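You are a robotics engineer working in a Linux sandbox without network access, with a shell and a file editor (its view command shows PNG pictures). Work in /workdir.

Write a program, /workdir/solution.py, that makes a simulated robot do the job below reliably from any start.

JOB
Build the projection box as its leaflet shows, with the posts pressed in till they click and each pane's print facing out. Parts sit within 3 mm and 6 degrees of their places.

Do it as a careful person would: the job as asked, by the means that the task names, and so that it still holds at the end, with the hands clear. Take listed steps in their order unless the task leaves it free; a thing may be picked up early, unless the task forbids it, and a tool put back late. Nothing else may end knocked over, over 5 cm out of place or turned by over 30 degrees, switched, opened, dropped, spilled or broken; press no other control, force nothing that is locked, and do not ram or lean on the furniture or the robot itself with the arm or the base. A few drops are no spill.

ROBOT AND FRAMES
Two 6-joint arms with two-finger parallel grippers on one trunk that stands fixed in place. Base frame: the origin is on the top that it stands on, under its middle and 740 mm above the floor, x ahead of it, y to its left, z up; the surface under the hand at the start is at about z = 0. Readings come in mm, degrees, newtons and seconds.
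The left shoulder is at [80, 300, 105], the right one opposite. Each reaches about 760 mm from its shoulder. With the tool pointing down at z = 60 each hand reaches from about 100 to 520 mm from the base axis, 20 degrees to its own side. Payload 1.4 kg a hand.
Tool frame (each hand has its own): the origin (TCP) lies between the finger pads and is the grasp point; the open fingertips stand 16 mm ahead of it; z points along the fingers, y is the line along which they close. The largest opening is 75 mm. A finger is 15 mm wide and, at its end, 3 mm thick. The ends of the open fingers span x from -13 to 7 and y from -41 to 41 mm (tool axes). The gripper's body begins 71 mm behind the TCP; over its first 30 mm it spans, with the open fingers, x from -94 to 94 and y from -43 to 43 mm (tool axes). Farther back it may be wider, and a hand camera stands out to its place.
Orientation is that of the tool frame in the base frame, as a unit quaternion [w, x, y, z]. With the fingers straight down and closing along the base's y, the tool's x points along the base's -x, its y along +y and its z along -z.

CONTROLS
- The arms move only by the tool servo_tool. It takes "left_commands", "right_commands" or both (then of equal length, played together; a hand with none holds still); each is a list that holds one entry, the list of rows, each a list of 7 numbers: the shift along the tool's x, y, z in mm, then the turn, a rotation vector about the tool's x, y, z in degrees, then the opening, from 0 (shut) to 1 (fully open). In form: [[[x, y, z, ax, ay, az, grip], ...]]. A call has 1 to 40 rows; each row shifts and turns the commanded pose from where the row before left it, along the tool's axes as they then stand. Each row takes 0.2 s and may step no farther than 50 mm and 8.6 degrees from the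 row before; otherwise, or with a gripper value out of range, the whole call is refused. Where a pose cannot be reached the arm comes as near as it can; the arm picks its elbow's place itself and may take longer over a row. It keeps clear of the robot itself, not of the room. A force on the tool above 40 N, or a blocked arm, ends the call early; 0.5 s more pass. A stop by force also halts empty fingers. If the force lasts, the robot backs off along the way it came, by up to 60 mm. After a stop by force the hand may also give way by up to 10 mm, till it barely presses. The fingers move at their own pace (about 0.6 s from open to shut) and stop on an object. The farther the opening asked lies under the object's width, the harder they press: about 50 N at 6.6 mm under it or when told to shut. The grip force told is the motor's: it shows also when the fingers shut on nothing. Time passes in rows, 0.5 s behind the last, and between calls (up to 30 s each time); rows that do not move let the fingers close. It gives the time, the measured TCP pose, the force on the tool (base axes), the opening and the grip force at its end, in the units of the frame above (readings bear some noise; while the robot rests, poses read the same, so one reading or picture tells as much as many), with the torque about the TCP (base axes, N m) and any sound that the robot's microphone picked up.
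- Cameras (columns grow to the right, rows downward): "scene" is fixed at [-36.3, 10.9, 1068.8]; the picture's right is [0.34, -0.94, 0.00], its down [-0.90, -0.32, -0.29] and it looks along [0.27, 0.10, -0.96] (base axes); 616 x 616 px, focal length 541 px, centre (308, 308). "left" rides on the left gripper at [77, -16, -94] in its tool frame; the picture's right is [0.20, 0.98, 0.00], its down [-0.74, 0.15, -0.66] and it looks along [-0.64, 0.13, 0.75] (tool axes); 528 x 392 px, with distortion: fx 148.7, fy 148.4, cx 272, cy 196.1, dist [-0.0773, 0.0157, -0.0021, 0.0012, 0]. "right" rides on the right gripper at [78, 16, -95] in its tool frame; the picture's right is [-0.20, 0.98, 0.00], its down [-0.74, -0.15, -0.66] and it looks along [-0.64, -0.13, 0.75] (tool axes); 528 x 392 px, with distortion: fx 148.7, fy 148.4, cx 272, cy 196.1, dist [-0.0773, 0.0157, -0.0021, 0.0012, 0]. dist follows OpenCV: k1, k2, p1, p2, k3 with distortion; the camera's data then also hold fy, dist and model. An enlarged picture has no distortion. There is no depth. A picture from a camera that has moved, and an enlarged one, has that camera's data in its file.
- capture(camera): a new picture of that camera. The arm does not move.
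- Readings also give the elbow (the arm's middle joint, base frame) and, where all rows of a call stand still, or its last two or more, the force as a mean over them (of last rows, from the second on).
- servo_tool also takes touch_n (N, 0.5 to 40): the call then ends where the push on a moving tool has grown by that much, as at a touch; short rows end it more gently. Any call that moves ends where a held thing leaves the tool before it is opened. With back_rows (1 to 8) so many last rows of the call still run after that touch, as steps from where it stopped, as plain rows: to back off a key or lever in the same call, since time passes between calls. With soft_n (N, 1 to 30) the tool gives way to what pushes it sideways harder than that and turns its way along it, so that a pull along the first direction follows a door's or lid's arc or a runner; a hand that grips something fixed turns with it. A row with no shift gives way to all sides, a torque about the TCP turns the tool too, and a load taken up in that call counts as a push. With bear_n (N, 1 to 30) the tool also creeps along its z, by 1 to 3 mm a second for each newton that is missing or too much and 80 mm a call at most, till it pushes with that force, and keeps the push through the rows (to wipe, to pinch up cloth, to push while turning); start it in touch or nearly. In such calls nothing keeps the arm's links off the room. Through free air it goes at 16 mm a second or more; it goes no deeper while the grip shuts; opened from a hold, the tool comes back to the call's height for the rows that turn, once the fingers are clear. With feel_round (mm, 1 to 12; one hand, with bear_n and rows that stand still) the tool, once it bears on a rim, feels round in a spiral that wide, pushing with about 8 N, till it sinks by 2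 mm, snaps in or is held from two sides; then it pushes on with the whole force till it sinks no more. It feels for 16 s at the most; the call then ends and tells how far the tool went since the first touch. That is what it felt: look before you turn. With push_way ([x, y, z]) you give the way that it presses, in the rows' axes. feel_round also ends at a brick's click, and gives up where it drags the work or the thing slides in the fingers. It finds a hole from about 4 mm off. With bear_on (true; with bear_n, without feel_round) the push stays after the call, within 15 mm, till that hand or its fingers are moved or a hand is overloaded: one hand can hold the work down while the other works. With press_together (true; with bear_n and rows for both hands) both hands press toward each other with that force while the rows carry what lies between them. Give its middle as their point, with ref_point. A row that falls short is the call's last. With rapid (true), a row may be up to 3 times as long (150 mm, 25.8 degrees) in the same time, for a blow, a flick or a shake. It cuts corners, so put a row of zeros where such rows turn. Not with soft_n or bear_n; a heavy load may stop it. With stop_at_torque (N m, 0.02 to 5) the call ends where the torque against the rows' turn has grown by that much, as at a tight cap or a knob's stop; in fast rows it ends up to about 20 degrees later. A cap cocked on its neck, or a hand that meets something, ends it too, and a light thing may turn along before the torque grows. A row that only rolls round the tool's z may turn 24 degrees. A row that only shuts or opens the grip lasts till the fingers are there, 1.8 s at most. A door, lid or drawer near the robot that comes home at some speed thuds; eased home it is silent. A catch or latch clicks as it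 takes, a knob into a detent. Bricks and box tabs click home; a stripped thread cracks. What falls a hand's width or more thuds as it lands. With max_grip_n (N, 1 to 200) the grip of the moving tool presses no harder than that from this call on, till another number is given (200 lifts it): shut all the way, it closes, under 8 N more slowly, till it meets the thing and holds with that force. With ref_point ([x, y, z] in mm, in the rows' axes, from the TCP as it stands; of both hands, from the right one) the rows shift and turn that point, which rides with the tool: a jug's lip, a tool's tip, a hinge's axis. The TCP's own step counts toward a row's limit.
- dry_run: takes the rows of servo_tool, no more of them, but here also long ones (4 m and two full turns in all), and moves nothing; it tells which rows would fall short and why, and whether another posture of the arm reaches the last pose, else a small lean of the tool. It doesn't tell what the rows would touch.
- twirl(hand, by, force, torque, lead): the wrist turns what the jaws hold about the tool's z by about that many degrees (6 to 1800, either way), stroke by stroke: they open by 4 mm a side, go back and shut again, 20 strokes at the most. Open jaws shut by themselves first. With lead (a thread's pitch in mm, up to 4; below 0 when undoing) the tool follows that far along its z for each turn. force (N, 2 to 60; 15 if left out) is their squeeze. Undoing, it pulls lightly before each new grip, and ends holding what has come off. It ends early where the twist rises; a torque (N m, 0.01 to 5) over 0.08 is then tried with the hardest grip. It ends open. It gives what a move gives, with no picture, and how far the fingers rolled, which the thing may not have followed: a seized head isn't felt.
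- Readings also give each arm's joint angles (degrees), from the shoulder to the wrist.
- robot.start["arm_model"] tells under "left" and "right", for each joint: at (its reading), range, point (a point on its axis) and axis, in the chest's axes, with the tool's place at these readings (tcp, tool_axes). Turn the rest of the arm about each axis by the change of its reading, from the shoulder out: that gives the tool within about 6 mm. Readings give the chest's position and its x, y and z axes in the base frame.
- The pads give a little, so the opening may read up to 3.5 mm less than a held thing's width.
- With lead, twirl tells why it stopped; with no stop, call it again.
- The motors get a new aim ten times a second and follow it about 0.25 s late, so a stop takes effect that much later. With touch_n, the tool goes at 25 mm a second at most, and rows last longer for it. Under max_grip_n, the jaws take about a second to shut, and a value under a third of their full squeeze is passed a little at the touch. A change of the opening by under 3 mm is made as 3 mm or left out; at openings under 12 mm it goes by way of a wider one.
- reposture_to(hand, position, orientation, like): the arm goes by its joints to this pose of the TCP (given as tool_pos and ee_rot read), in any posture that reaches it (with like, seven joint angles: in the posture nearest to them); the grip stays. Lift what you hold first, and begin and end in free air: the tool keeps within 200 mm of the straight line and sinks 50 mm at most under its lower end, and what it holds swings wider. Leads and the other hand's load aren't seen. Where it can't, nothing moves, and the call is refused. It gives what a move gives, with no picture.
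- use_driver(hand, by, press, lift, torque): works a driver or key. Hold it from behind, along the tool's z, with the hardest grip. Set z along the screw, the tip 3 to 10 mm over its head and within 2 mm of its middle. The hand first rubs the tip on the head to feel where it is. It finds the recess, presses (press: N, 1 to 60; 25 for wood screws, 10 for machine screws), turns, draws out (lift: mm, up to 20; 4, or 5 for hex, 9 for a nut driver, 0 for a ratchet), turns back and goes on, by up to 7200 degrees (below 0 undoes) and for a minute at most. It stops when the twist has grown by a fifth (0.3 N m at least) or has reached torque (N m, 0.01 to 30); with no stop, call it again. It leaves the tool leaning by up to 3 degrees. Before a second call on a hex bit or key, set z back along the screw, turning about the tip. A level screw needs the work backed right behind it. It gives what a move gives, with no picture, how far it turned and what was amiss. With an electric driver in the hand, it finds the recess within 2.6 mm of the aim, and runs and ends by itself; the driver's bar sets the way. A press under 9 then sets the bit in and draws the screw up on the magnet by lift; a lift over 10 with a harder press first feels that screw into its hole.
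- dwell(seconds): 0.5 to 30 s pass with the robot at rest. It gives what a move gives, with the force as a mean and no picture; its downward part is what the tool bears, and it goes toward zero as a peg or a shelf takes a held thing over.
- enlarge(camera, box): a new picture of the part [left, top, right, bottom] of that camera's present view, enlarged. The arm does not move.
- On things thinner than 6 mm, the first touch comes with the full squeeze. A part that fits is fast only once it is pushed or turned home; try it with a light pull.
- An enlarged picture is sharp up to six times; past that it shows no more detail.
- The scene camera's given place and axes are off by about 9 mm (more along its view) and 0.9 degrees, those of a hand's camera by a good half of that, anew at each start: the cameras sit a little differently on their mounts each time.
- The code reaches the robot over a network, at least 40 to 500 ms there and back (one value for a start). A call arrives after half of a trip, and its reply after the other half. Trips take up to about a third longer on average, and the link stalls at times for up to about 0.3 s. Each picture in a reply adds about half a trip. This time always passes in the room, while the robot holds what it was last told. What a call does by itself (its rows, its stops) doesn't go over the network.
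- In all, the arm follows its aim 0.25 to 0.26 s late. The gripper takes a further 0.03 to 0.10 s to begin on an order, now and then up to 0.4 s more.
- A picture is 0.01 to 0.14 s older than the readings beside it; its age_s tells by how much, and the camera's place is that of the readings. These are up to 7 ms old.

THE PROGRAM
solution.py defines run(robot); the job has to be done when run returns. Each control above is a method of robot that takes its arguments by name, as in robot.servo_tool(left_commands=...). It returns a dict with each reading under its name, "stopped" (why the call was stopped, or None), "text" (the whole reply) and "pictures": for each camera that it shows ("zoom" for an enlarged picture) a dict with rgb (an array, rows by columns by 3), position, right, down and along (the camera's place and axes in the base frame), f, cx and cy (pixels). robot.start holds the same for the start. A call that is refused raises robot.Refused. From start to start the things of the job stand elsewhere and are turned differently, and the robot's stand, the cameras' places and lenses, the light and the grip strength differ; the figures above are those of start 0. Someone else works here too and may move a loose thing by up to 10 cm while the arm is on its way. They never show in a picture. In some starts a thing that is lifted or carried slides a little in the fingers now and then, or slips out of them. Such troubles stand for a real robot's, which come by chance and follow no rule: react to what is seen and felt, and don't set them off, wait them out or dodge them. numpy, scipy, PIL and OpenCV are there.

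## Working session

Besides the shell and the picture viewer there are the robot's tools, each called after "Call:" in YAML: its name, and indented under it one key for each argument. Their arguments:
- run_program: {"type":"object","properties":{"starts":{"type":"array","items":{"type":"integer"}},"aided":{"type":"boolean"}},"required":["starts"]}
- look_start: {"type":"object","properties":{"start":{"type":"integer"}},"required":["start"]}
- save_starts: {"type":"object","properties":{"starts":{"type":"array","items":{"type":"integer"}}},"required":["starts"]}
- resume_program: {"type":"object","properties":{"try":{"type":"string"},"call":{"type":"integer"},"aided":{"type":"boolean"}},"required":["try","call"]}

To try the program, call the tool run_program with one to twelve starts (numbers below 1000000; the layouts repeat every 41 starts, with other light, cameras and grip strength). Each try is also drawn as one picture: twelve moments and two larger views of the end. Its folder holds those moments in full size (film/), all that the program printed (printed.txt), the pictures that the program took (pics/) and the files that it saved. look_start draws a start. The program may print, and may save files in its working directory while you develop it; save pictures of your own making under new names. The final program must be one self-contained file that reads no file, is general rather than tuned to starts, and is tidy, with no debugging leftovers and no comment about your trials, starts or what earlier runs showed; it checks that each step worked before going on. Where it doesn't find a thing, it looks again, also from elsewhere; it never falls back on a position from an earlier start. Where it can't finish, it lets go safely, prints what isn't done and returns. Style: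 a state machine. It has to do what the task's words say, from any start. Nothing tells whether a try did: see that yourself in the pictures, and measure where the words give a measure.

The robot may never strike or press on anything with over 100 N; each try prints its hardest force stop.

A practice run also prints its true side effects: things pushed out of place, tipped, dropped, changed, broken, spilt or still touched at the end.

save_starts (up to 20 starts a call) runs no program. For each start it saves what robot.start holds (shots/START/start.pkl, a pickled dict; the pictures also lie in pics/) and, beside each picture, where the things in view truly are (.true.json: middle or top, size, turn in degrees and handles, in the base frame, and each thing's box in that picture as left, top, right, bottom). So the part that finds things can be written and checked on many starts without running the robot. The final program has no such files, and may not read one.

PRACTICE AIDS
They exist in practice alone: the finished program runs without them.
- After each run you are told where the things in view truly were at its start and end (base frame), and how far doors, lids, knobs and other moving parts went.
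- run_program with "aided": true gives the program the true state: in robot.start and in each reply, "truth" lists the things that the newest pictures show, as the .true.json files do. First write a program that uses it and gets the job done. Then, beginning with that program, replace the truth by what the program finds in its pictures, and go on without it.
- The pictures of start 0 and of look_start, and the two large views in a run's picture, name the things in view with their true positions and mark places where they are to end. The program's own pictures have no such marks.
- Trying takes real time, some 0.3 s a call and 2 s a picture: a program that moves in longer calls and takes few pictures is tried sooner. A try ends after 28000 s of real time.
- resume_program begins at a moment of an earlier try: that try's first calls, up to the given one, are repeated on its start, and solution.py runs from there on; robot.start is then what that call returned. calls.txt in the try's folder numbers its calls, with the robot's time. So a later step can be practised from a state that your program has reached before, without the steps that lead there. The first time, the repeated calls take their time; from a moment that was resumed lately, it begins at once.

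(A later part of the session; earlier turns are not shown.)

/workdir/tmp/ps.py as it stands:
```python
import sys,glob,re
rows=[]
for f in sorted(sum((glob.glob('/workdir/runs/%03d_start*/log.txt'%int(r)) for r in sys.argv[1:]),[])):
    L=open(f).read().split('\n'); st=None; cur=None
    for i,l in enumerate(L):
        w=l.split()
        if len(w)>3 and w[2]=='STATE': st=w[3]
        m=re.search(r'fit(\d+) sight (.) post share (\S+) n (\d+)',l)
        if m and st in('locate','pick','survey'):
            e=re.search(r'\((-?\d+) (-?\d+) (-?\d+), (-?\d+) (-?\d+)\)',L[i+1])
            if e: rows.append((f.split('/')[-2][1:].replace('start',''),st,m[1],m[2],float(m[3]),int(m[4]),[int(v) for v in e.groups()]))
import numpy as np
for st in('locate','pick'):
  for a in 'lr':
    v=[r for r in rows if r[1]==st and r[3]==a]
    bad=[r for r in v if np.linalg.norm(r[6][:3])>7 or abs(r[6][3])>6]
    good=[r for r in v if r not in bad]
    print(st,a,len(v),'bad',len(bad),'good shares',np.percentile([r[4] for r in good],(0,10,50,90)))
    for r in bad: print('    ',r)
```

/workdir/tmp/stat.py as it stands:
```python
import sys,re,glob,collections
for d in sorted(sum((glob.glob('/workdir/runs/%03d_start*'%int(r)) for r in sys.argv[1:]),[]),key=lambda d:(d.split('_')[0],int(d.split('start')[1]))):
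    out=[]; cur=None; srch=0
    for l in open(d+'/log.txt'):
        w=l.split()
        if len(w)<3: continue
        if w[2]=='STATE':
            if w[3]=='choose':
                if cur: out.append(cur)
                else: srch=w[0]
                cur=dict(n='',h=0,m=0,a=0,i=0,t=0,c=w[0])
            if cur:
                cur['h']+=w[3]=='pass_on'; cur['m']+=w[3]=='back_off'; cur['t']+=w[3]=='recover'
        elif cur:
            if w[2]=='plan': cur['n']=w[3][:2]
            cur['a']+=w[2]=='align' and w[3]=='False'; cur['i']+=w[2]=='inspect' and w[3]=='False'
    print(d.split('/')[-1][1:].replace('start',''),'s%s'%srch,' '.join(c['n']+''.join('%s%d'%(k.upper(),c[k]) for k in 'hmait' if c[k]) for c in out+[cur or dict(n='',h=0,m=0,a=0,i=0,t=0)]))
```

Call:
run_program:
  starts: [25,26,27,28,29,32,34,36,37,38,39]
  aided: true

```text
start 25: the program ran to its end; ended at 1775 s after 659 calls; force stops 0; side effects: none; picture: runs/046_start25/film.png
truly, at the start (base frame, mm): projection base middle [271.0, 133.0, 15.0], turned 10.0 degrees; orange step block middle [213.0, 344.0, 27.0], turned -174.0 degrees; orange round boss middle [329.0, 337.0, 20.0], turned 88.0 degrees; blue pane middle [293.0, -167.0, 57.0], turned -84.0 degrees; green pane middle [378.0, -159.0, 57.0], turned -84.0 degrees; yellow pane middle [338.0, 504.0, 27.0], turned -47.0 degrees; grooved post middle [197.0, -96.0, 70.0], turned -84.0 degrees; grooved post middle [203.0, -156.0, 70.0], turned -84.0 degrees; grooved post middle [209.0, -216.0, 70.0], turned -84.0 degrees; grooved post middle [215.0, -275.0, 70.0], turned -84.0 degrees; parts board middle [320.0, -174.0, 14.0], turned -84.0 degrees; parts board middle [329.0, 505.0, 13.0], turned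 -101.0 degrees; projection box leaflet middle [626.0, 160.0, 133.0], turned -90.0 degrees
truly, at the end (base frame, mm): projection base middle [271.0, 133.0, 15.0], turned 10.0 degrees; orange step block middle [271.0, 134.0, 45.0], turned 8.0 degrees; orange round boss middle [254.0, 132.0, 42.0], turned 1.0 degrees; blue pane middle [282.0, 69.0, 67.0], turned 10.0 degrees; green pane middle [334.0, 144.0, 67.0], turned 100.0 degrees; yellow pane middle [270.0, 133.0, 129.0], turned 10.0 degrees; grooved post middle [195.0, 186.0, 68.0], turned 10.0 degrees; grooved post middle [346.0, 80.0, 68.0], turned -80.0 degrees; grooved post middle [218.0, 58.0, 68.0], turned 10.0 degrees; grooved post middle [323.0, 208.0, 68.0], turned -80.0 degrees; parts board middle [329.0, 505.0, 13.0], turned -101.0 degrees; parts board middle [320.0, -173.0, 14.0], turned -84.0 degrees
655 The projection box is built.

start 26: the program ran to its end; ended at 1932 s after 699 calls; force stops 0; side effects: none; picture: runs/046_start26/film.png
truly, at the start (base frame, mm): projection base middle [336.0, 165.0, 15.0], turned 19.0 degrees; orange step block middle [231.0, 388.0, 35.0], turned 104.0 degrees; orange round boss middle [215.0, 610.0, 28.0], turned 35.0 degrees; blue pane middle [301.0, -166.0, 57.0], turned -96.0 degrees; green pane middle [385.0, -175.0, 57.0], turned -96.0 degrees; yellow pane middle [461.0, 501.0, 25.0], turned 89.0 degrees; grooved post middle [221.0, -78.0, 70.0], turned -96.0 degrees; grooved post middle [214.0, -137.0, 70.0], turned -96.0 degrees; grooved post middle [208.0, -197.0, 70.0], turned -96.0 degrees; grooved post middle [202.0, -257.0, 70.0], turned -96.0 degrees; parts board middle [326.0, -179.0, 14.0], turned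 -96.0 degrees; parts board middle [345.0, 496.0, 13.0], turned -90.0 degrees; projection box leaflet middle [623.0, 92.0, 133.0], turned -88.0 degrees
truly, at the end (base frame, mm): projection base middle [335.0, 165.0, 15.0], turned 19.0 degrees; orange step block middle [335.0, 166.0, 45.0], turned 18.0 degrees; orange round boss middle [320.0, 161.0, 42.0], turned -61.0 degrees; blue pane middle [357.0, 103.0, 67.0], turned 19.0 degrees; green pane middle [397.0, 187.0, 67.0], turned 109.0 degrees; yellow pane middle [335.0, 165.0, 129.0], turned 19.0 degrees; grooved post middle [253.0, 205.0, 68.0], turned 19.0 degrees; grooved post middle [295.0, 83.0, 68.0], turned -161.0 degrees; grooved post middle [418.0, 125.0, 68.0], turned -72.0 degrees; grooved post middle [376.0, 248.0, 68.0], turned -71.0 degrees; parts board middle [345.0, 496.0, 13.0], turned -90.0 degrees; parts board middle [327.0, -178.0, 14.0], turned -96.0 degrees
254 Setback in the state 'present': stopped in row 9 (left hand): the held thing left the tool; the commanded pose is now the measured one
695 The projection box is built.

start 27: the program ran to its end; ended at 1549 s after 562 calls; force stops 0; side effects: none; picture: runs/046_start27/film.png
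truly, at the start (base frame, mm): projection base middle [300.0, 169.0, 15.0], turned -164.0 degrees; orange step block middle [210.0, 359.0, 35.0], turned 163.0 degrees; orange round boss middle [186.0, 551.0, 28.0], turned 52.0 degrees; blue pane middle [291.0, -171.0, 57.0], turned -87.0 degrees; green pane middle [376.0, -167.0, 57.0], turned -87.0 degrees; yellow pane middle [382.0, 521.0, 24.0], turned -164.0 degrees; grooved post middle [198.0, -95.0, 70.0], turned -87.0 degrees; grooved post middle [201.0, -155.0, 70.0], turned -87.0 degrees; grooved post middle [204.0, -215.0, 70.0], turned -87.0 degrees; grooved post middle [207.0, -275.0, 70.0], turned -87.0 degrees; parts board middle [318.0, -180.0, 14.0], turned -87.0 degrees; parts board middle [345.0, 454.0, 13.0], turned -86.0 degrees; projection box leaflet middle [626.0, 160.0, 133.0], turned -90.0 degrees
truly, at the end (base frame, mm): projection base middle [300.0, 170.0, 15.0], turned -164.0 degrees; orange step block middle [300.0, 170.0, 45.0], turned -164.0 degrees; orange round boss middle [315.0, 174.0, 42.0], turned -106.0 degrees; blue pane middle [283.0, 232.0, 67.0], turned -164.0 degrees; green pane middle [238.0, 152.0, 67.0], turned -74.0 degrees; yellow pane middle [301.0, 170.0, 129.0], turned -164.0 degrees; grooved post middle [220.0, 215.0, 68.0], turned 16.0 degrees; grooved post middle [380.0, 125.0, 68.0], turned 15.0 degrees; grooved post middle [255.0, 89.0, 68.0], turned 15.0 degrees; grooved post middle [345.0, 250.0, 68.0], turned -74.0 degrees; parts board middle [345.0, 454.0, 13.0], turned -86.0 degrees; parts board middle [317.0, -179.0, 14.0], turned -87.0 degrees
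558 The projection box is built.

start 28: the program ran to its end; ended at 1398 s after 572 calls; force stops 0; side effects: none; picture: runs/046_start28/film.png
truly, at the start (base frame, mm): projection base middle [302.0, 168.0, 15.0], turned -142.0 degrees; orange step block middle [208.0, 442.0, 35.0], turned 26.0 degrees; orange round boss middle [220.0, 604.0, 28.0], turned 38.0 degrees; blue pane middle [282.0, -176.0, 57.0], turned -93.0 degrees; green pane middle [367.0, -179.0, 57.0], turned -93.0 degrees; yellow pane middle [414.0, 539.0, 26.0], turned -177.0 degrees; grooved post middle [197.0, -92.0, 70.0], turned -93.0 degrees; grooved post middle [194.0, -152.0, 70.0], turned -93.0 degrees; grooved post middle [192.0, -212.0, 70.0], turned -93.0 degrees; grooved post middle [189.0, -272.0, 70.0], turned -93.0 degrees; parts board middle [308.0, -187.0, 14.0], turned -93.0 degrees; parts board middle [355.0, 507.0, 13.0], turned -90.0 degrees; projection box leaflet middle [616.0, 120.0, 133.0], turned -86.0 degrees
truly, at the end (base frame, mm): projection base middle [302.0, 168.0, 15.0], turned -142.0 degrees; orange step block middle [301.0, 169.0, 45.0], turned -141.0 degrees; orange round boss middle [314.0, 179.0, 42.0], turned -73.0 degrees; blue pane middle [262.0, 220.0, 67.0], turned -142.0 degrees; green pane middle [251.0, 128.0, 67.0], turned -52.0 degrees; yellow pane middle [302.0, 169.0, 129.0], turned -142.0 degrees; grooved post middle [211.0, 180.0, 68.0], turned -143.0 degrees; grooved post middle [313.0, 260.0, 68.0], turned -53.0 degrees; grooved post middle [393.0, 157.0, 68.0], turned 38.0 degrees; grooved post middle [291.0, 77.0, 68.0], turned -142.0 degrees; parts board middle [308.0, -186.0, 14.0], turned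 -93.0 degrees; parts board middle [355.0, 507.0, 13.0], turned -90.0 degrees
568 The projection box is built.

start 29: the program ran to its end; ended at 1402 s after 542 calls; force stops 0; side effects: none; picture: runs/046_start29/film.png
truly, at the start (base frame, mm): projection base middle [334.0, 187.0, 15.0], turned -90.0 degrees; orange step block middle [186.0, 372.0, 33.0], turned -101.0 degrees; orange round boss middle [264.0, 561.0, 28.0], turned -175.0 degrees; blue pane middle [310.0, -136.0, 57.0], turned -96.0 degrees; green pane middle [394.0, -145.0, 57.0], turned -96.0 degrees; yellow pane middle [395.0, 440.0, 27.0], turned -23.0 degrees; grooved post middle [230.0, -47.0, 70.0], turned -96.0 degrees; grooved post middle [224.0, -107.0, 70.0], turned -96.0 degrees; grooved post middle [218.0, -167.0, 70.0], turned -96.0 degrees; grooved post middle [211.0, -226.0, 70.0], turned -96.0 degrees; parts board middle [335.0, -149.0, 14.0], turned -96.0 degrees; parts board middle [356.0, 475.0, 13.0], turned -90.0 degrees; projection box leaflet middle [629.0, 153.0, 133.0], turned -90.0 degrees
truly, at the end (base frame, mm): projection base middle [334.0, 187.0, 15.0], turned -90.0 degrees; orange step block middle [334.0, 187.0, 45.0], turned -89.0 degrees; orange round boss middle [333.0, 203.0, 42.0], turned 134.0 degrees; blue pane middle [269.0, 187.0, 67.0], turned -90.0 degrees; green pane middle [334.0, 121.0, 67.0], turned 0.0 degrees; yellow pane middle [334.0, 187.0, 129.0], turned -90.0 degrees; grooved post middle [269.0, 122.0, 68.0], turned 0.0 degrees; grooved post middle [399.0, 122.0, 68.0], turned 0.0 degrees; grooved post middle [269.0, 252.0, 68.0], turned -90.0 degrees; grooved post middle [399.0, 252.0, 68.0],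 turned -90.0 degrees; parts board middle [356.0, 475.0, 13.0], turned -90.0 degrees; parts board middle [335.0, -149.0, 14.0], turned -96.0 degrees
101 Setback in the state 'pick': the block is not where it was
538 The projection box is built.

start 32: the program ran to its end; ended at 1709 s after 694 calls; force stops 0; side effects: none; picture: runs/046_start32/film.png
truly, at the start (base frame, mm): projection base middle [337.0, 178.0, 15.0], turned 115.0 degrees; orange step block middle [219.0, 493.0, 35.0], turned 113.0 degrees; orange round boss middle [359.0, 366.0, 28.0], turned -75.0 degrees; blue pane middle [291.0, -124.0, 57.0], turned -81.0 degrees; green pane middle [375.0, -111.0, 57.0], turned -81.0 degrees; yellow pane middle [395.0, 520.0, 27.0], turned -13.0 degrees; grooved post middle [192.0, -58.0, 70.0], turned -81.0 degrees; grooved post middle [201.0, -117.0, 70.0], turned -81.0 degrees; grooved post middle [210.0, -177.0, 70.0], turned -81.0 degrees; grooved post middle [219.0, -236.0, 70.0], turned -81.0 degrees; projection box leaflet middle [617.0, 254.0, 133.0], turned -86.0 degrees; parts board middle [319.0, -129.0, 14.0], turned -81.0 degrees; parts board middle [321.0, 493.0, 13.0], turned -90.0 degrees
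truly, at the end (base frame, mm): projection base middle [337.0, 178.0, 15.0], turned 115.0 degrees; orange step block middle [336.0, 178.0, 45.0], turned 115.0 degrees; orange round boss middle [343.0, 164.0, 42.0], turned -53.0 degrees; blue pane middle [396.0, 206.0, 67.0], turned 115.0 degrees; green pane middle [309.0, 237.0, 67.0], turned -155.0 degrees; yellow pane middle [337.0, 179.0, 129.0], turned 115.0 degrees; grooved post middle [250.0, 210.0, 68.0], turned 25.0 degrees; grooved post middle [423.0, 147.0, 68.0], turned -65.0 degrees; grooved post middle [368.0, 265.0, 68.0], turned -65.0 degrees; grooved post middle [305.0, 92.0, 68.0], turned 25.0 degrees; parts board middle [321.0, 493.0, 13.0], turned -90.0 degrees; parts board middle [319.0, -129.0, 14.0], turned -81.0 degrees; projection box leaflet middle [617.0, 254.0, 133.0], turned -86.0 degrees
690 The projection box is built.

start 34: the program ran to its end; ended at 1555 s after 622 calls; force stops 0; side effects: none; picture: runs/046_start34/film.png
truly, at the start (base frame, mm): projection base middle [261.0, 131.0, 15.0], turned -57.0 degrees; orange step block middle [191.0, 615.0, 33.0], turned -68.0 degrees; orange round boss middle [408.0, 354.0, 28.0], turned 68.0 degrees; blue pane middle [294.0, -151.0, 57.0], turned -92.0 degrees; green pane middle [379.0, -154.0, 57.0], turned -92.0 degrees; yellow pane middle [363.0, 551.0, 23.0], turned -171.0 degrees; grooved post middle [208.0, -67.0, 70.0], turned -92.0 degrees; grooved post middle [206.0, -127.0, 70.0], turned -92.0 degrees; grooved post middle [204.0, -187.0, 70.0], turned -92.0 degrees; grooved post middle [201.0, -247.0, 70.0], turned -92.0 degrees; parts board middle [320.0, -162.0, 14.0], turned -92.0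 degrees; parts board middle [318.0, 470.0, 13.0], turned -88.0 degrees; projection box leaflet middle [602.0, 114.0, 133.0], turned -90.0 degrees
truly, at the end (base frame, mm): projection base middle [261.0, 131.0, 15.0], turned -57.0 degrees; orange step block middle [262.0, 131.0, 45.0], turned -58.0 degrees; orange round boss middle [253.0, 145.0, 42.0], turned -61.0 degrees; blue pane middle [206.0, 96.0, 67.0], turned -57.0 degrees; green pane middle [297.0, 77.0, 67.0], turned 33.0 degrees; yellow pane middle [262.0, 131.0, 129.0], turned -57.0 degrees; grooved post middle [281.0, 221.0, 68.0], turned -58.0 degrees; grooved post middle [171.0, 151.0, 68.0], turned 32.0 degrees; grooved post middle [351.0, 112.0, 68.0], turned 32.0 degrees; grooved post middle [242.0, 42.0, 68.0], turned -57.0 degrees; parts board middle [318.0, 470.0, 13.0], turned -88.0 degrees; parts board middle [320.0, -162.0, 14.0], turned -92.0 degrees
618 The projection box is built.

start 36: the program ran to its end; ended at 1481 s after 630 calls; force stops 0; side effects: none; picture: runs/046_start36/film.png
truly, at the start (base frame, mm): projection base middle [289.0, 123.0, 15.0], turned -174.0 degrees; orange step block middle [206.0, 369.0, 35.0], turned 86.0 degrees; orange round boss middle [196.0, 583.0, 28.0], turned -54.0 degrees; blue pane middle [317.0, -153.0, 57.0], turned -95.0 degrees; green pane middle [402.0, -161.0, 57.0], turned -95.0 degrees; yellow pane middle [427.0, 502.0, 25.0], turned -63.0 degrees; grooved post middle [236.0, -65.0, 70.0], turned -95.0 degrees; grooved post middle [231.0, -125.0, 70.0], turned -95.0 degrees; grooved post middle [225.0, -184.0, 70.0], turned -95.0 degrees; grooved post middle [219.0, -244.0, 70.0], turned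 -95.0 degrees; parts board middle [342.0, -165.0, 14.0], turned -95.0 degrees; parts board middle [311.0, 469.0, 13.0], turned -97.0 degrees; projection box leaflet middle [626.0, 160.0, 133.0], turned -90.0 degrees
truly, at the end (base frame, mm): projection base middle [289.0, 123.0, 15.0], turned -174.0 degrees; orange step block middle [289.0, 124.0, 45.0], turned -173.0 degrees; orange round boss middle [305.0, 126.0, 42.0], turned -14.0 degrees; blue pane middle [283.0, 188.0, 67.0], turned -174.0 degrees; green pane middle [225.0, 117.0, 67.0], turned -84.0 degrees; yellow pane middle [289.0, 124.0, 129.0], turned -175.0 degrees; grooved post middle [361.0, 65.0, 68.0], turned 5.0 degrees; grooved post middle [218.0, 182.0, 68.0], turned 5.0 degrees; grooved post middle [231.0, 52.0, 68.0], turned -84.0 degrees; grooved post middle [348.0, 195.0, 68.0], turned -84.0 degrees; parts board middle [311.0, 469.0, 13.0], turned -97.0 degrees; parts board middle [342.0, -165.0, 14.0], turned -96.0 degrees
626 The projection box is built.

start 37: the program ran to its end; ended at 632 s after 268 calls; force stops 0; side effects: views step is still touched; picture: runs/046_start37/film.png
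truly, at the start (base frame, mm): projection base middle [366.0, 136.0, 15.0], turned 89.0 degrees; orange step block middle [212.0, 611.0, 33.0], turned 5.0 degrees; orange round boss middle [189.0, 436.0, 28.0], turned -132.0 degrees; blue pane middle [311.0, -162.0, 57.0], turned -88.0 degrees; green pane middle [396.0, -159.0, 57.0], turned -88.0 degrees; yellow pane middle [366.0, 350.0, 20.0], turned 106.0 degrees; grooved post middle [220.0, -86.0, 70.0], turned -88.0 degrees; grooved post middle [222.0, -146.0, 70.0], turned -88.0 degrees; grooved post middle [224.0, -206.0, 70.0], turned -88.0 degrees; grooved post middle [226.0, -266.0, 70.0], turned -88.0 degrees; parts board middle [338.0, -171.0, 14.0], turned -88.0 degrees; parts board middle [333.0, 473.0, 13.0], turned -89.0 degrees; projection box leaflet middle [631.0, 199.0, 133.0], turned -90.0 degrees; parts board middle [545.0, 435.0, -226.0], turned -90.0 degrees
truly, at the end (base frame, mm): projection base middle [366.0, 136.0, 15.0], turned 89.0 degrees; orange step block middle [357.0, 12.0, 275.0], turned 165.0 degrees; orange round boss middle [189.0, 436.0, 28.0], turned -132.0 degrees; blue pane middle [311.0, -162.0, 57.0], turned -88.0 degrees; green pane middle [396.0, -159.0, 57.0], turned -88.0 degrees; yellow pane middle [366.0, 350.0, 20.0], turned 106.0 degrees; grooved post middle [220.0, -86.0, 70.0], turned -88.0 degrees; grooved post middle [222.0, -146.0, 70.0], turned -88.0 degrees; grooved post middle [224.0, -206.0, 70.0], turned -88.0 degrees; grooved post middle [226.0, -266.0, 70.0], turned -88.0 degrees; parts board middle [338.0, -171.0, 14.0], turned -88.0 degrees; projection box leaflet middle [631.0, 199.0, 133.0], turned -90.0 degrees
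89 Setback in the state 'search': the base cannot be found
260 Setback in the state 'present': no free way for the left arm
262 Setback in the state 'present': no free way for the left arm
264 Setback in the state 'present': no free way for the left arm
266 Setback in the state 'present': no free way for the left arm
268 Setback in the state 'present': no free way for the left arm

start 38: the program ran to its end; ended at 1364 s after 569 calls; force stops 0; side effects: none; picture: runs/046_start38/film.png
truly, at the start (base frame, mm): projection base middle [333.0, 116.0, 15.0], turned 179.0 degrees; orange step block middle [242.0, 374.0, 35.0], turned 20.0 degrees; orange round boss middle [314.0, 395.0, 28.0], turned 64.0 degrees; blue pane middle [298.0, -144.0, 57.0], turned -98.0 degrees; green pane middle [382.0, -157.0, 57.0], turned -98.0 degrees; yellow pane middle [419.0, 545.0, 27.0], turned 119.0 degrees; grooved post middle [222.0, -52.0, 70.0], turned -98.0 degrees; grooved post middle [213.0, -112.0, 70.0], turned -98.0 degrees; grooved post middle [204.0, -171.0, 70.0], turned -98.0 degrees; grooved post middle [196.0, -230.0, 70.0], turned -98.0 degrees; parts board middle [322.0, -158.0, 14.0], turned -98.0 degrees; parts board middle [330.0, 519.0, 13.0], turned -78.0 degrees; projection box leaflet middle [631.0, 148.0, 133.0], turned -90.0 degrees
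truly, at the end (base frame, mm): projection base middle [333.0, 116.0, 15.0], turned 179.0 degrees; orange step block middle [333.0, 117.0, 45.0], turned -180.0 degrees; orange round boss middle [349.0, 117.0, 42.0], turned 129.0 degrees; blue pane middle [334.0, 180.0, 67.0], turned 179.0 degrees; green pane middle [268.0, 117.0, 67.0], turned -91.0 degrees; yellow pane middle [333.0, 116.0, 129.0], turned 179.0 degrees; grooved post middle [396.0, 49.0, 68.0], turned -1.0 degrees; grooved post middle [266.0, 52.0, 68.0], turned -2.0 degrees; grooved post middle [399.0, 179.0, 68.0], turned -2.0 degrees; grooved post middle [269.0, 182.0, 68.0], turned -91.0 degrees; parts board middle [330.0, 519.0, 13.0], turned -78.0 degrees; parts board middle [322.0, -158.0, 14.0], turned -98.0 degrees
565 The projection box is built.

start 39: the program ran to its end; ended at 1646 s after 615 calls; force stops 0; side effects: none; picture: runs/046_start39/film.png
truly, at the start (base frame, mm): projection base middle [361.0, 133.0, 15.0], turned 84.0 degrees; orange step block middle [176.0, 402.0, 33.0], turned 23.0 degrees; orange round boss middle [497.0, 369.0, 28.0], turned 38.0 degrees; blue pane middle [311.0, -183.0, 57.0], turned -82.0 degrees; green pane middle [395.0, -171.0, 57.0], turned -82.0 degrees; yellow pane middle [390.0, 507.0, 27.0], turned 97.0 degrees; grooved post middle [212.0, -116.0, 70.0], turned -82.0 degrees; grooved post middle [221.0, -175.0, 70.0], turned -82.0 degrees; grooved post middle [229.0, -235.0, 70.0], turned -82.0 degrees; grooved post middle [237.0, -294.0, 70.0], turned -82.0 degrees; parts board middle [339.0, -189.0, 14.0], turned -82.0 degrees; parts board middle [356.0, 475.0, 13.0], turned -90.0 degrees; projection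 box leaflet middle [626.0, 160.0, 133.0], turned -90.0 degrees
truly, at the end (base frame, mm): projection base middle [361.0, 133.0, 15.0], turned 84.0 degrees; orange step block middle [361.0, 133.0, 45.0], turned 83.0 degrees; orange round boss middle [359.0, 117.0, 42.0], turned -45.0 degrees; blue pane middle [426.0, 126.0, 67.0], turned 84.0 degrees; green pane middle [368.0, 197.0, 67.0], turned 174.0 degrees; yellow pane middle [362.0, 133.0, 129.0], turned 83.0 degrees; grooved post middle [419.0, 61.0, 68.0], turned -7.0 degrees; grooved post middle [289.0, 76.0, 68.0], turned -6.0 degrees; grooved post middle [433.0, 190.0, 68.0], turned -6.0 degrees; grooved post middle [304.0, 205.0, 68.0], turned -96.0 degrees; parts board middle [338.0, -187.0, 14.0], turned -82.0 degrees; parts board middle [356.0, 475.0, 13.0], turned -90.0 degrees
611 The projection box is built.
```

```bash
cd /workdir; python tmp/stat.py 046; python tmp/ps.py 046 | tail -30; grep -E "SHIFT|TROUBLE" runs/046_*/log.txt | cut -c1-220
```

```text
46_25 s109 bl bo po po po po blA2 grH2 toA1 
46_26 s95 bl bo po poT1 po po poH1 grH2 blA2 to 
46_27 s85 bl bo po po po po gr blH2 to 
46_28 s90 bl bo po po po poH2 bl gr to 
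46_29 s93 blT1 bl bo po po po poH2 bl gr to 
46_32 s105 bl bo po po po po blH2 grH2A1 toH2 
46_34 s100 bl bo poM1 po po po bl grH2 toH2 
46_36 s106 blH2 bo poA1 po po po gr blH2A1 to 
46_37 s210 blH2T4
46_38 s107 bl bo po po po po gr blH2 to 
46_39 s93 bl bo po po po po blH2 grH2A1 to 
locate l 36 bad 0 good shares [0.82  0.855 0.925 0.94 ]
locate r 7 bad 0 good shares [0.88  0.88  0.9   0.944]
pick l 33 bad 0 good shares [0.82 0.84 0.91 1.  ]
pick r 8 bad 0 good shares [0.8   0.807 0.875 0.926]
runs/046_start25/log.txt:153  364.1 SHIFT orange step block [  58. -211.   18.] -176 tilt 0
runs/046_start25/log.txt:197  456.7 SHIFT orange step block [0. 1. 0.] -2 tilt 0
runs/046_start25/log.txt:197  456.7 SHIFT orange round boss [ -75. -205.   22.] -87 tilt 0
runs/046_start25/log.txt:475 1221.7 SHIFT blue pane [-11. 236.  10.] 94 tilt 0
runs/046_start25/log.txt:570 1485.5 SHIFT green pane [-44. 303.  10.] -176 tilt 0
runs/046_start25/log.txt:652 1735.1 SHIFT yellow pane [ -68. -371.  102.] 57 tilt 0
runs/046_start26/log.txt:140  353.5 SHIFT orange step block [ 104. -223.   10.] -85 tilt 0
runs/046_start26/log.txt:182  459.3 SHIFT orange round boss [ 105. -449.   14.] -96 tilt 0
runs/046_start26/log.txt:254  630.1 TROUBLE drive:130 < follow:156 < swing:172 < go:144 < travel:153 < arrive:40 < new:48 < present:161 < step:30 Trouble
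runs/046_start26/log.txt:512 1336.6 SHIFT green pane [ 12. 362.  10.] -155 tilt 0
runs/046_start26/log.txt:613 1659.5 SHIFT blue pane [ 56. 269.  10.] 115 tilt 0
runs/046_start26/log.txt:641 1734.7 SHIFT yellow pane [-3.  0.  0.] 0 tilt 7
runs/046_start26/log.txt:692 1896.4 SHIFT yellow pane [-123. -336.  104.] -70 tilt 0
runs/046_start27/log.txt:129  308.0 SHIFT orange step block [  90. -190.   10.] 32 tilt 0
runs/046_start27/log.txt:183  432.2 SHIFT orange round boss [ 129. -377.   14.] -159 tilt 0
runs/046_start27/log.txt:420 1085.2 SHIFT green pane [-138.  319.   10.] 13 tilt 0
runs/046_start27/log.txt:502 1338.5 SHIFT blue pane [ -8. 403.  10.] -77 tilt 0
runs/046_start27/log.txt:555 1507.9 SHIFT yellow pane [ -81. -351.  105.] 0 tilt 0
runs/046_start28/log.txt:132  287.3 SHIFT orange step block [  94. -274.   10.] -168 tilt 0
runs/046_start28/log.txt:190  402.3 SHIFT orange round boss [  94. -425.   14.] -111 tilt 0
runs/046_start28/log.txt:466 1069.9 SHIFT blue pane [-20. 396.  10.] -49 tilt 0
runs/046_start28/log.txt:513 1213.8 SHIFT green pane [-116.  307.   10.] 41 tilt 0
runs/046_start28/log.txt:565 1364.8 SHIFT yellow pane [-112. -370.  103.] 35 tilt 0
runs/046_start29/log.txt:101  259.9 SHIFT orange step block [-44.  70.  -6.] 13 tilt 0
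runs/046_start29/log.txt:101  259.9 TROUBLE sight:227 < new:48 < approach:77 < pick:137 < step:30 Lost
runs/046_start29/log.txt:139  339.0 SHIFT orange step block [ 192. -255.   18.] -2 tilt 0
runs/046_start29/log.txt:181  433.3 SHIFT orange round boss [  69. -358.   14.] -51 tilt 0
runs/046_start29/log.txt:433 1075.9 SHIFT blue pane [-41. 323.  10.] 6 tilt 0
runs/046_start29/log.txt:494 1242.0 SHIFT green pane [-60. 266.  10.] 96 tilt 0
runs/046_start29/log.txt:537 1378.0 SHIFT yellow pane [ -61. -253.  102.] -67 tilt 0
runs/046_start32/log.txt:150  330.2 SHIFT orange step block [ 117. -315.   10.] 2 tilt 0
runs/046_start32/log.txt:191  412.9 SHIFT orange round boss [ -16. -202.   14.] 22 tilt 0
runs/046_start32/log.txt:475 1105.1 SHIFT blue pane [105. 330.  10.] -164 tilt 0
runs/046_start32/log.txt:601 1449.0 SHIFT green pane [-66. 348.  10.] -74 tilt 0
runs/046_start32/log.txt:687 1675.8 SHIFT yellow pane [ -58. -341.  102.] 128 tilt 0
runs/046_start34/log.txt:140  312.6 SHIFT orange step block [  70. -483.   12.] 10 tilt 0
runs/046_start34/log.txt:180  406.9 SHIFT orange round boss [-155. -209.   14.] -129 tilt 0
runs/046_start34/log.txt:448 1056.9 SHIFT blue pane [-88. 247.  10.] 35 tilt 0
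runs/046_start34/log.txt:535 1303.5 SHIFT green pane [-83. 231.  10.] 125 tilt 0
runs/046_start34/log.txt:615 1523.9 SHIFT yellow pane [-101. -420.  106.] 114 tilt 0
runs/046_start36/log.txt:171  351.9 SHIFT orange step block [  83. -246.   10.] 99 tilt 0
runs/046_start36/log.txt:212  435.6 SHIFT orange step block [0. 1. 0.] 2 tilt 0
runs/046_start36/log.txt:212  435.6 SHIFT orange round boss [ 109. -457.   14.] 40 tilt 0
runs/046_start36/log.txt:469 1029.9 SHIFT green pane [-177.  278.   10.] 11 tilt 0
runs/046_start36/log.txt:581 1324.5 SHIFT blue pane [-34. 341.  10.] -79 tilt 0
runs/046_start36/log.txt:625 1458.9 SHIFT yellow pane [-138. -378.  104.] -112 tilt 0
runs/046_start37/log.txt: 89  189.0 TROUBLE search:81 < step:30 Trouble
runs/046_start37/log.txt:260  620.0 TROUBLE travel:158 < arrive:40 < new:48 < present:161 < step:30 Trouble
runs/046_start37/log.txt:262  622.2 TROUBLE travel:158 < arrive:40 < new:48 < present:161 < step:30 Trouble
runs/046_start37/log.txt:264  625.2 TROUBLE travel:158 < arrive:40 < new:48 < present:161 < step:30 Trouble
runs/046_start37/log.txt:266  628.7 TROUBLE travel:158 < arrive:40 < new:48 < present:161 < step:30 Trouble
runs/046_start37/log.txt:268  632.1 TROUBLE travel:158 < arrive:40 < new:48 < present:161 < step:30 Trouble
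runs/046_start38/log.txt:144  310.4 SHIFT orange step block [  91. -258.   10.] 159 tilt 0
runs/046_start38/log.txt:188  397.2 SHIFT orange round boss [  35. -278.   14.] 65 tilt 0
runs/046_start38/log.txt:422  950.9 SHIFT green pane [-114.  274.   10.] 7 tilt 0
runs/046_start38/log.txt:508 1176.7 SHIFT blue pane [ 36. 324.  10.] -83 tilt 0
runs/046_start38/log.txt:562 1329.1 SHIFT yellow pane [ -86. -429.  102.] 60 tilt 0
runs/046_start39/log.txt:140  331.2 SHIFT orange step block [ 185. -269.   12.] 61 tilt 0
runs/046_start39/log.txt:180  420.0 SHIFT orange round boss [-138. -252.   14.] -83 tilt 0
runs/046_start39/log.txt:452 1145.1 SHIFT blue pane [115. 309.  10.] 166 tilt 0
runs/046_start39/log.txt:558 1450.8 SHIFT green pane [-27. 368.  10.] -104 tilt 0
runs/046_start39/log.txt:608 1609.2 SHIFT yellow pane [ -28. -374.  102.] -14 tilt 0
```

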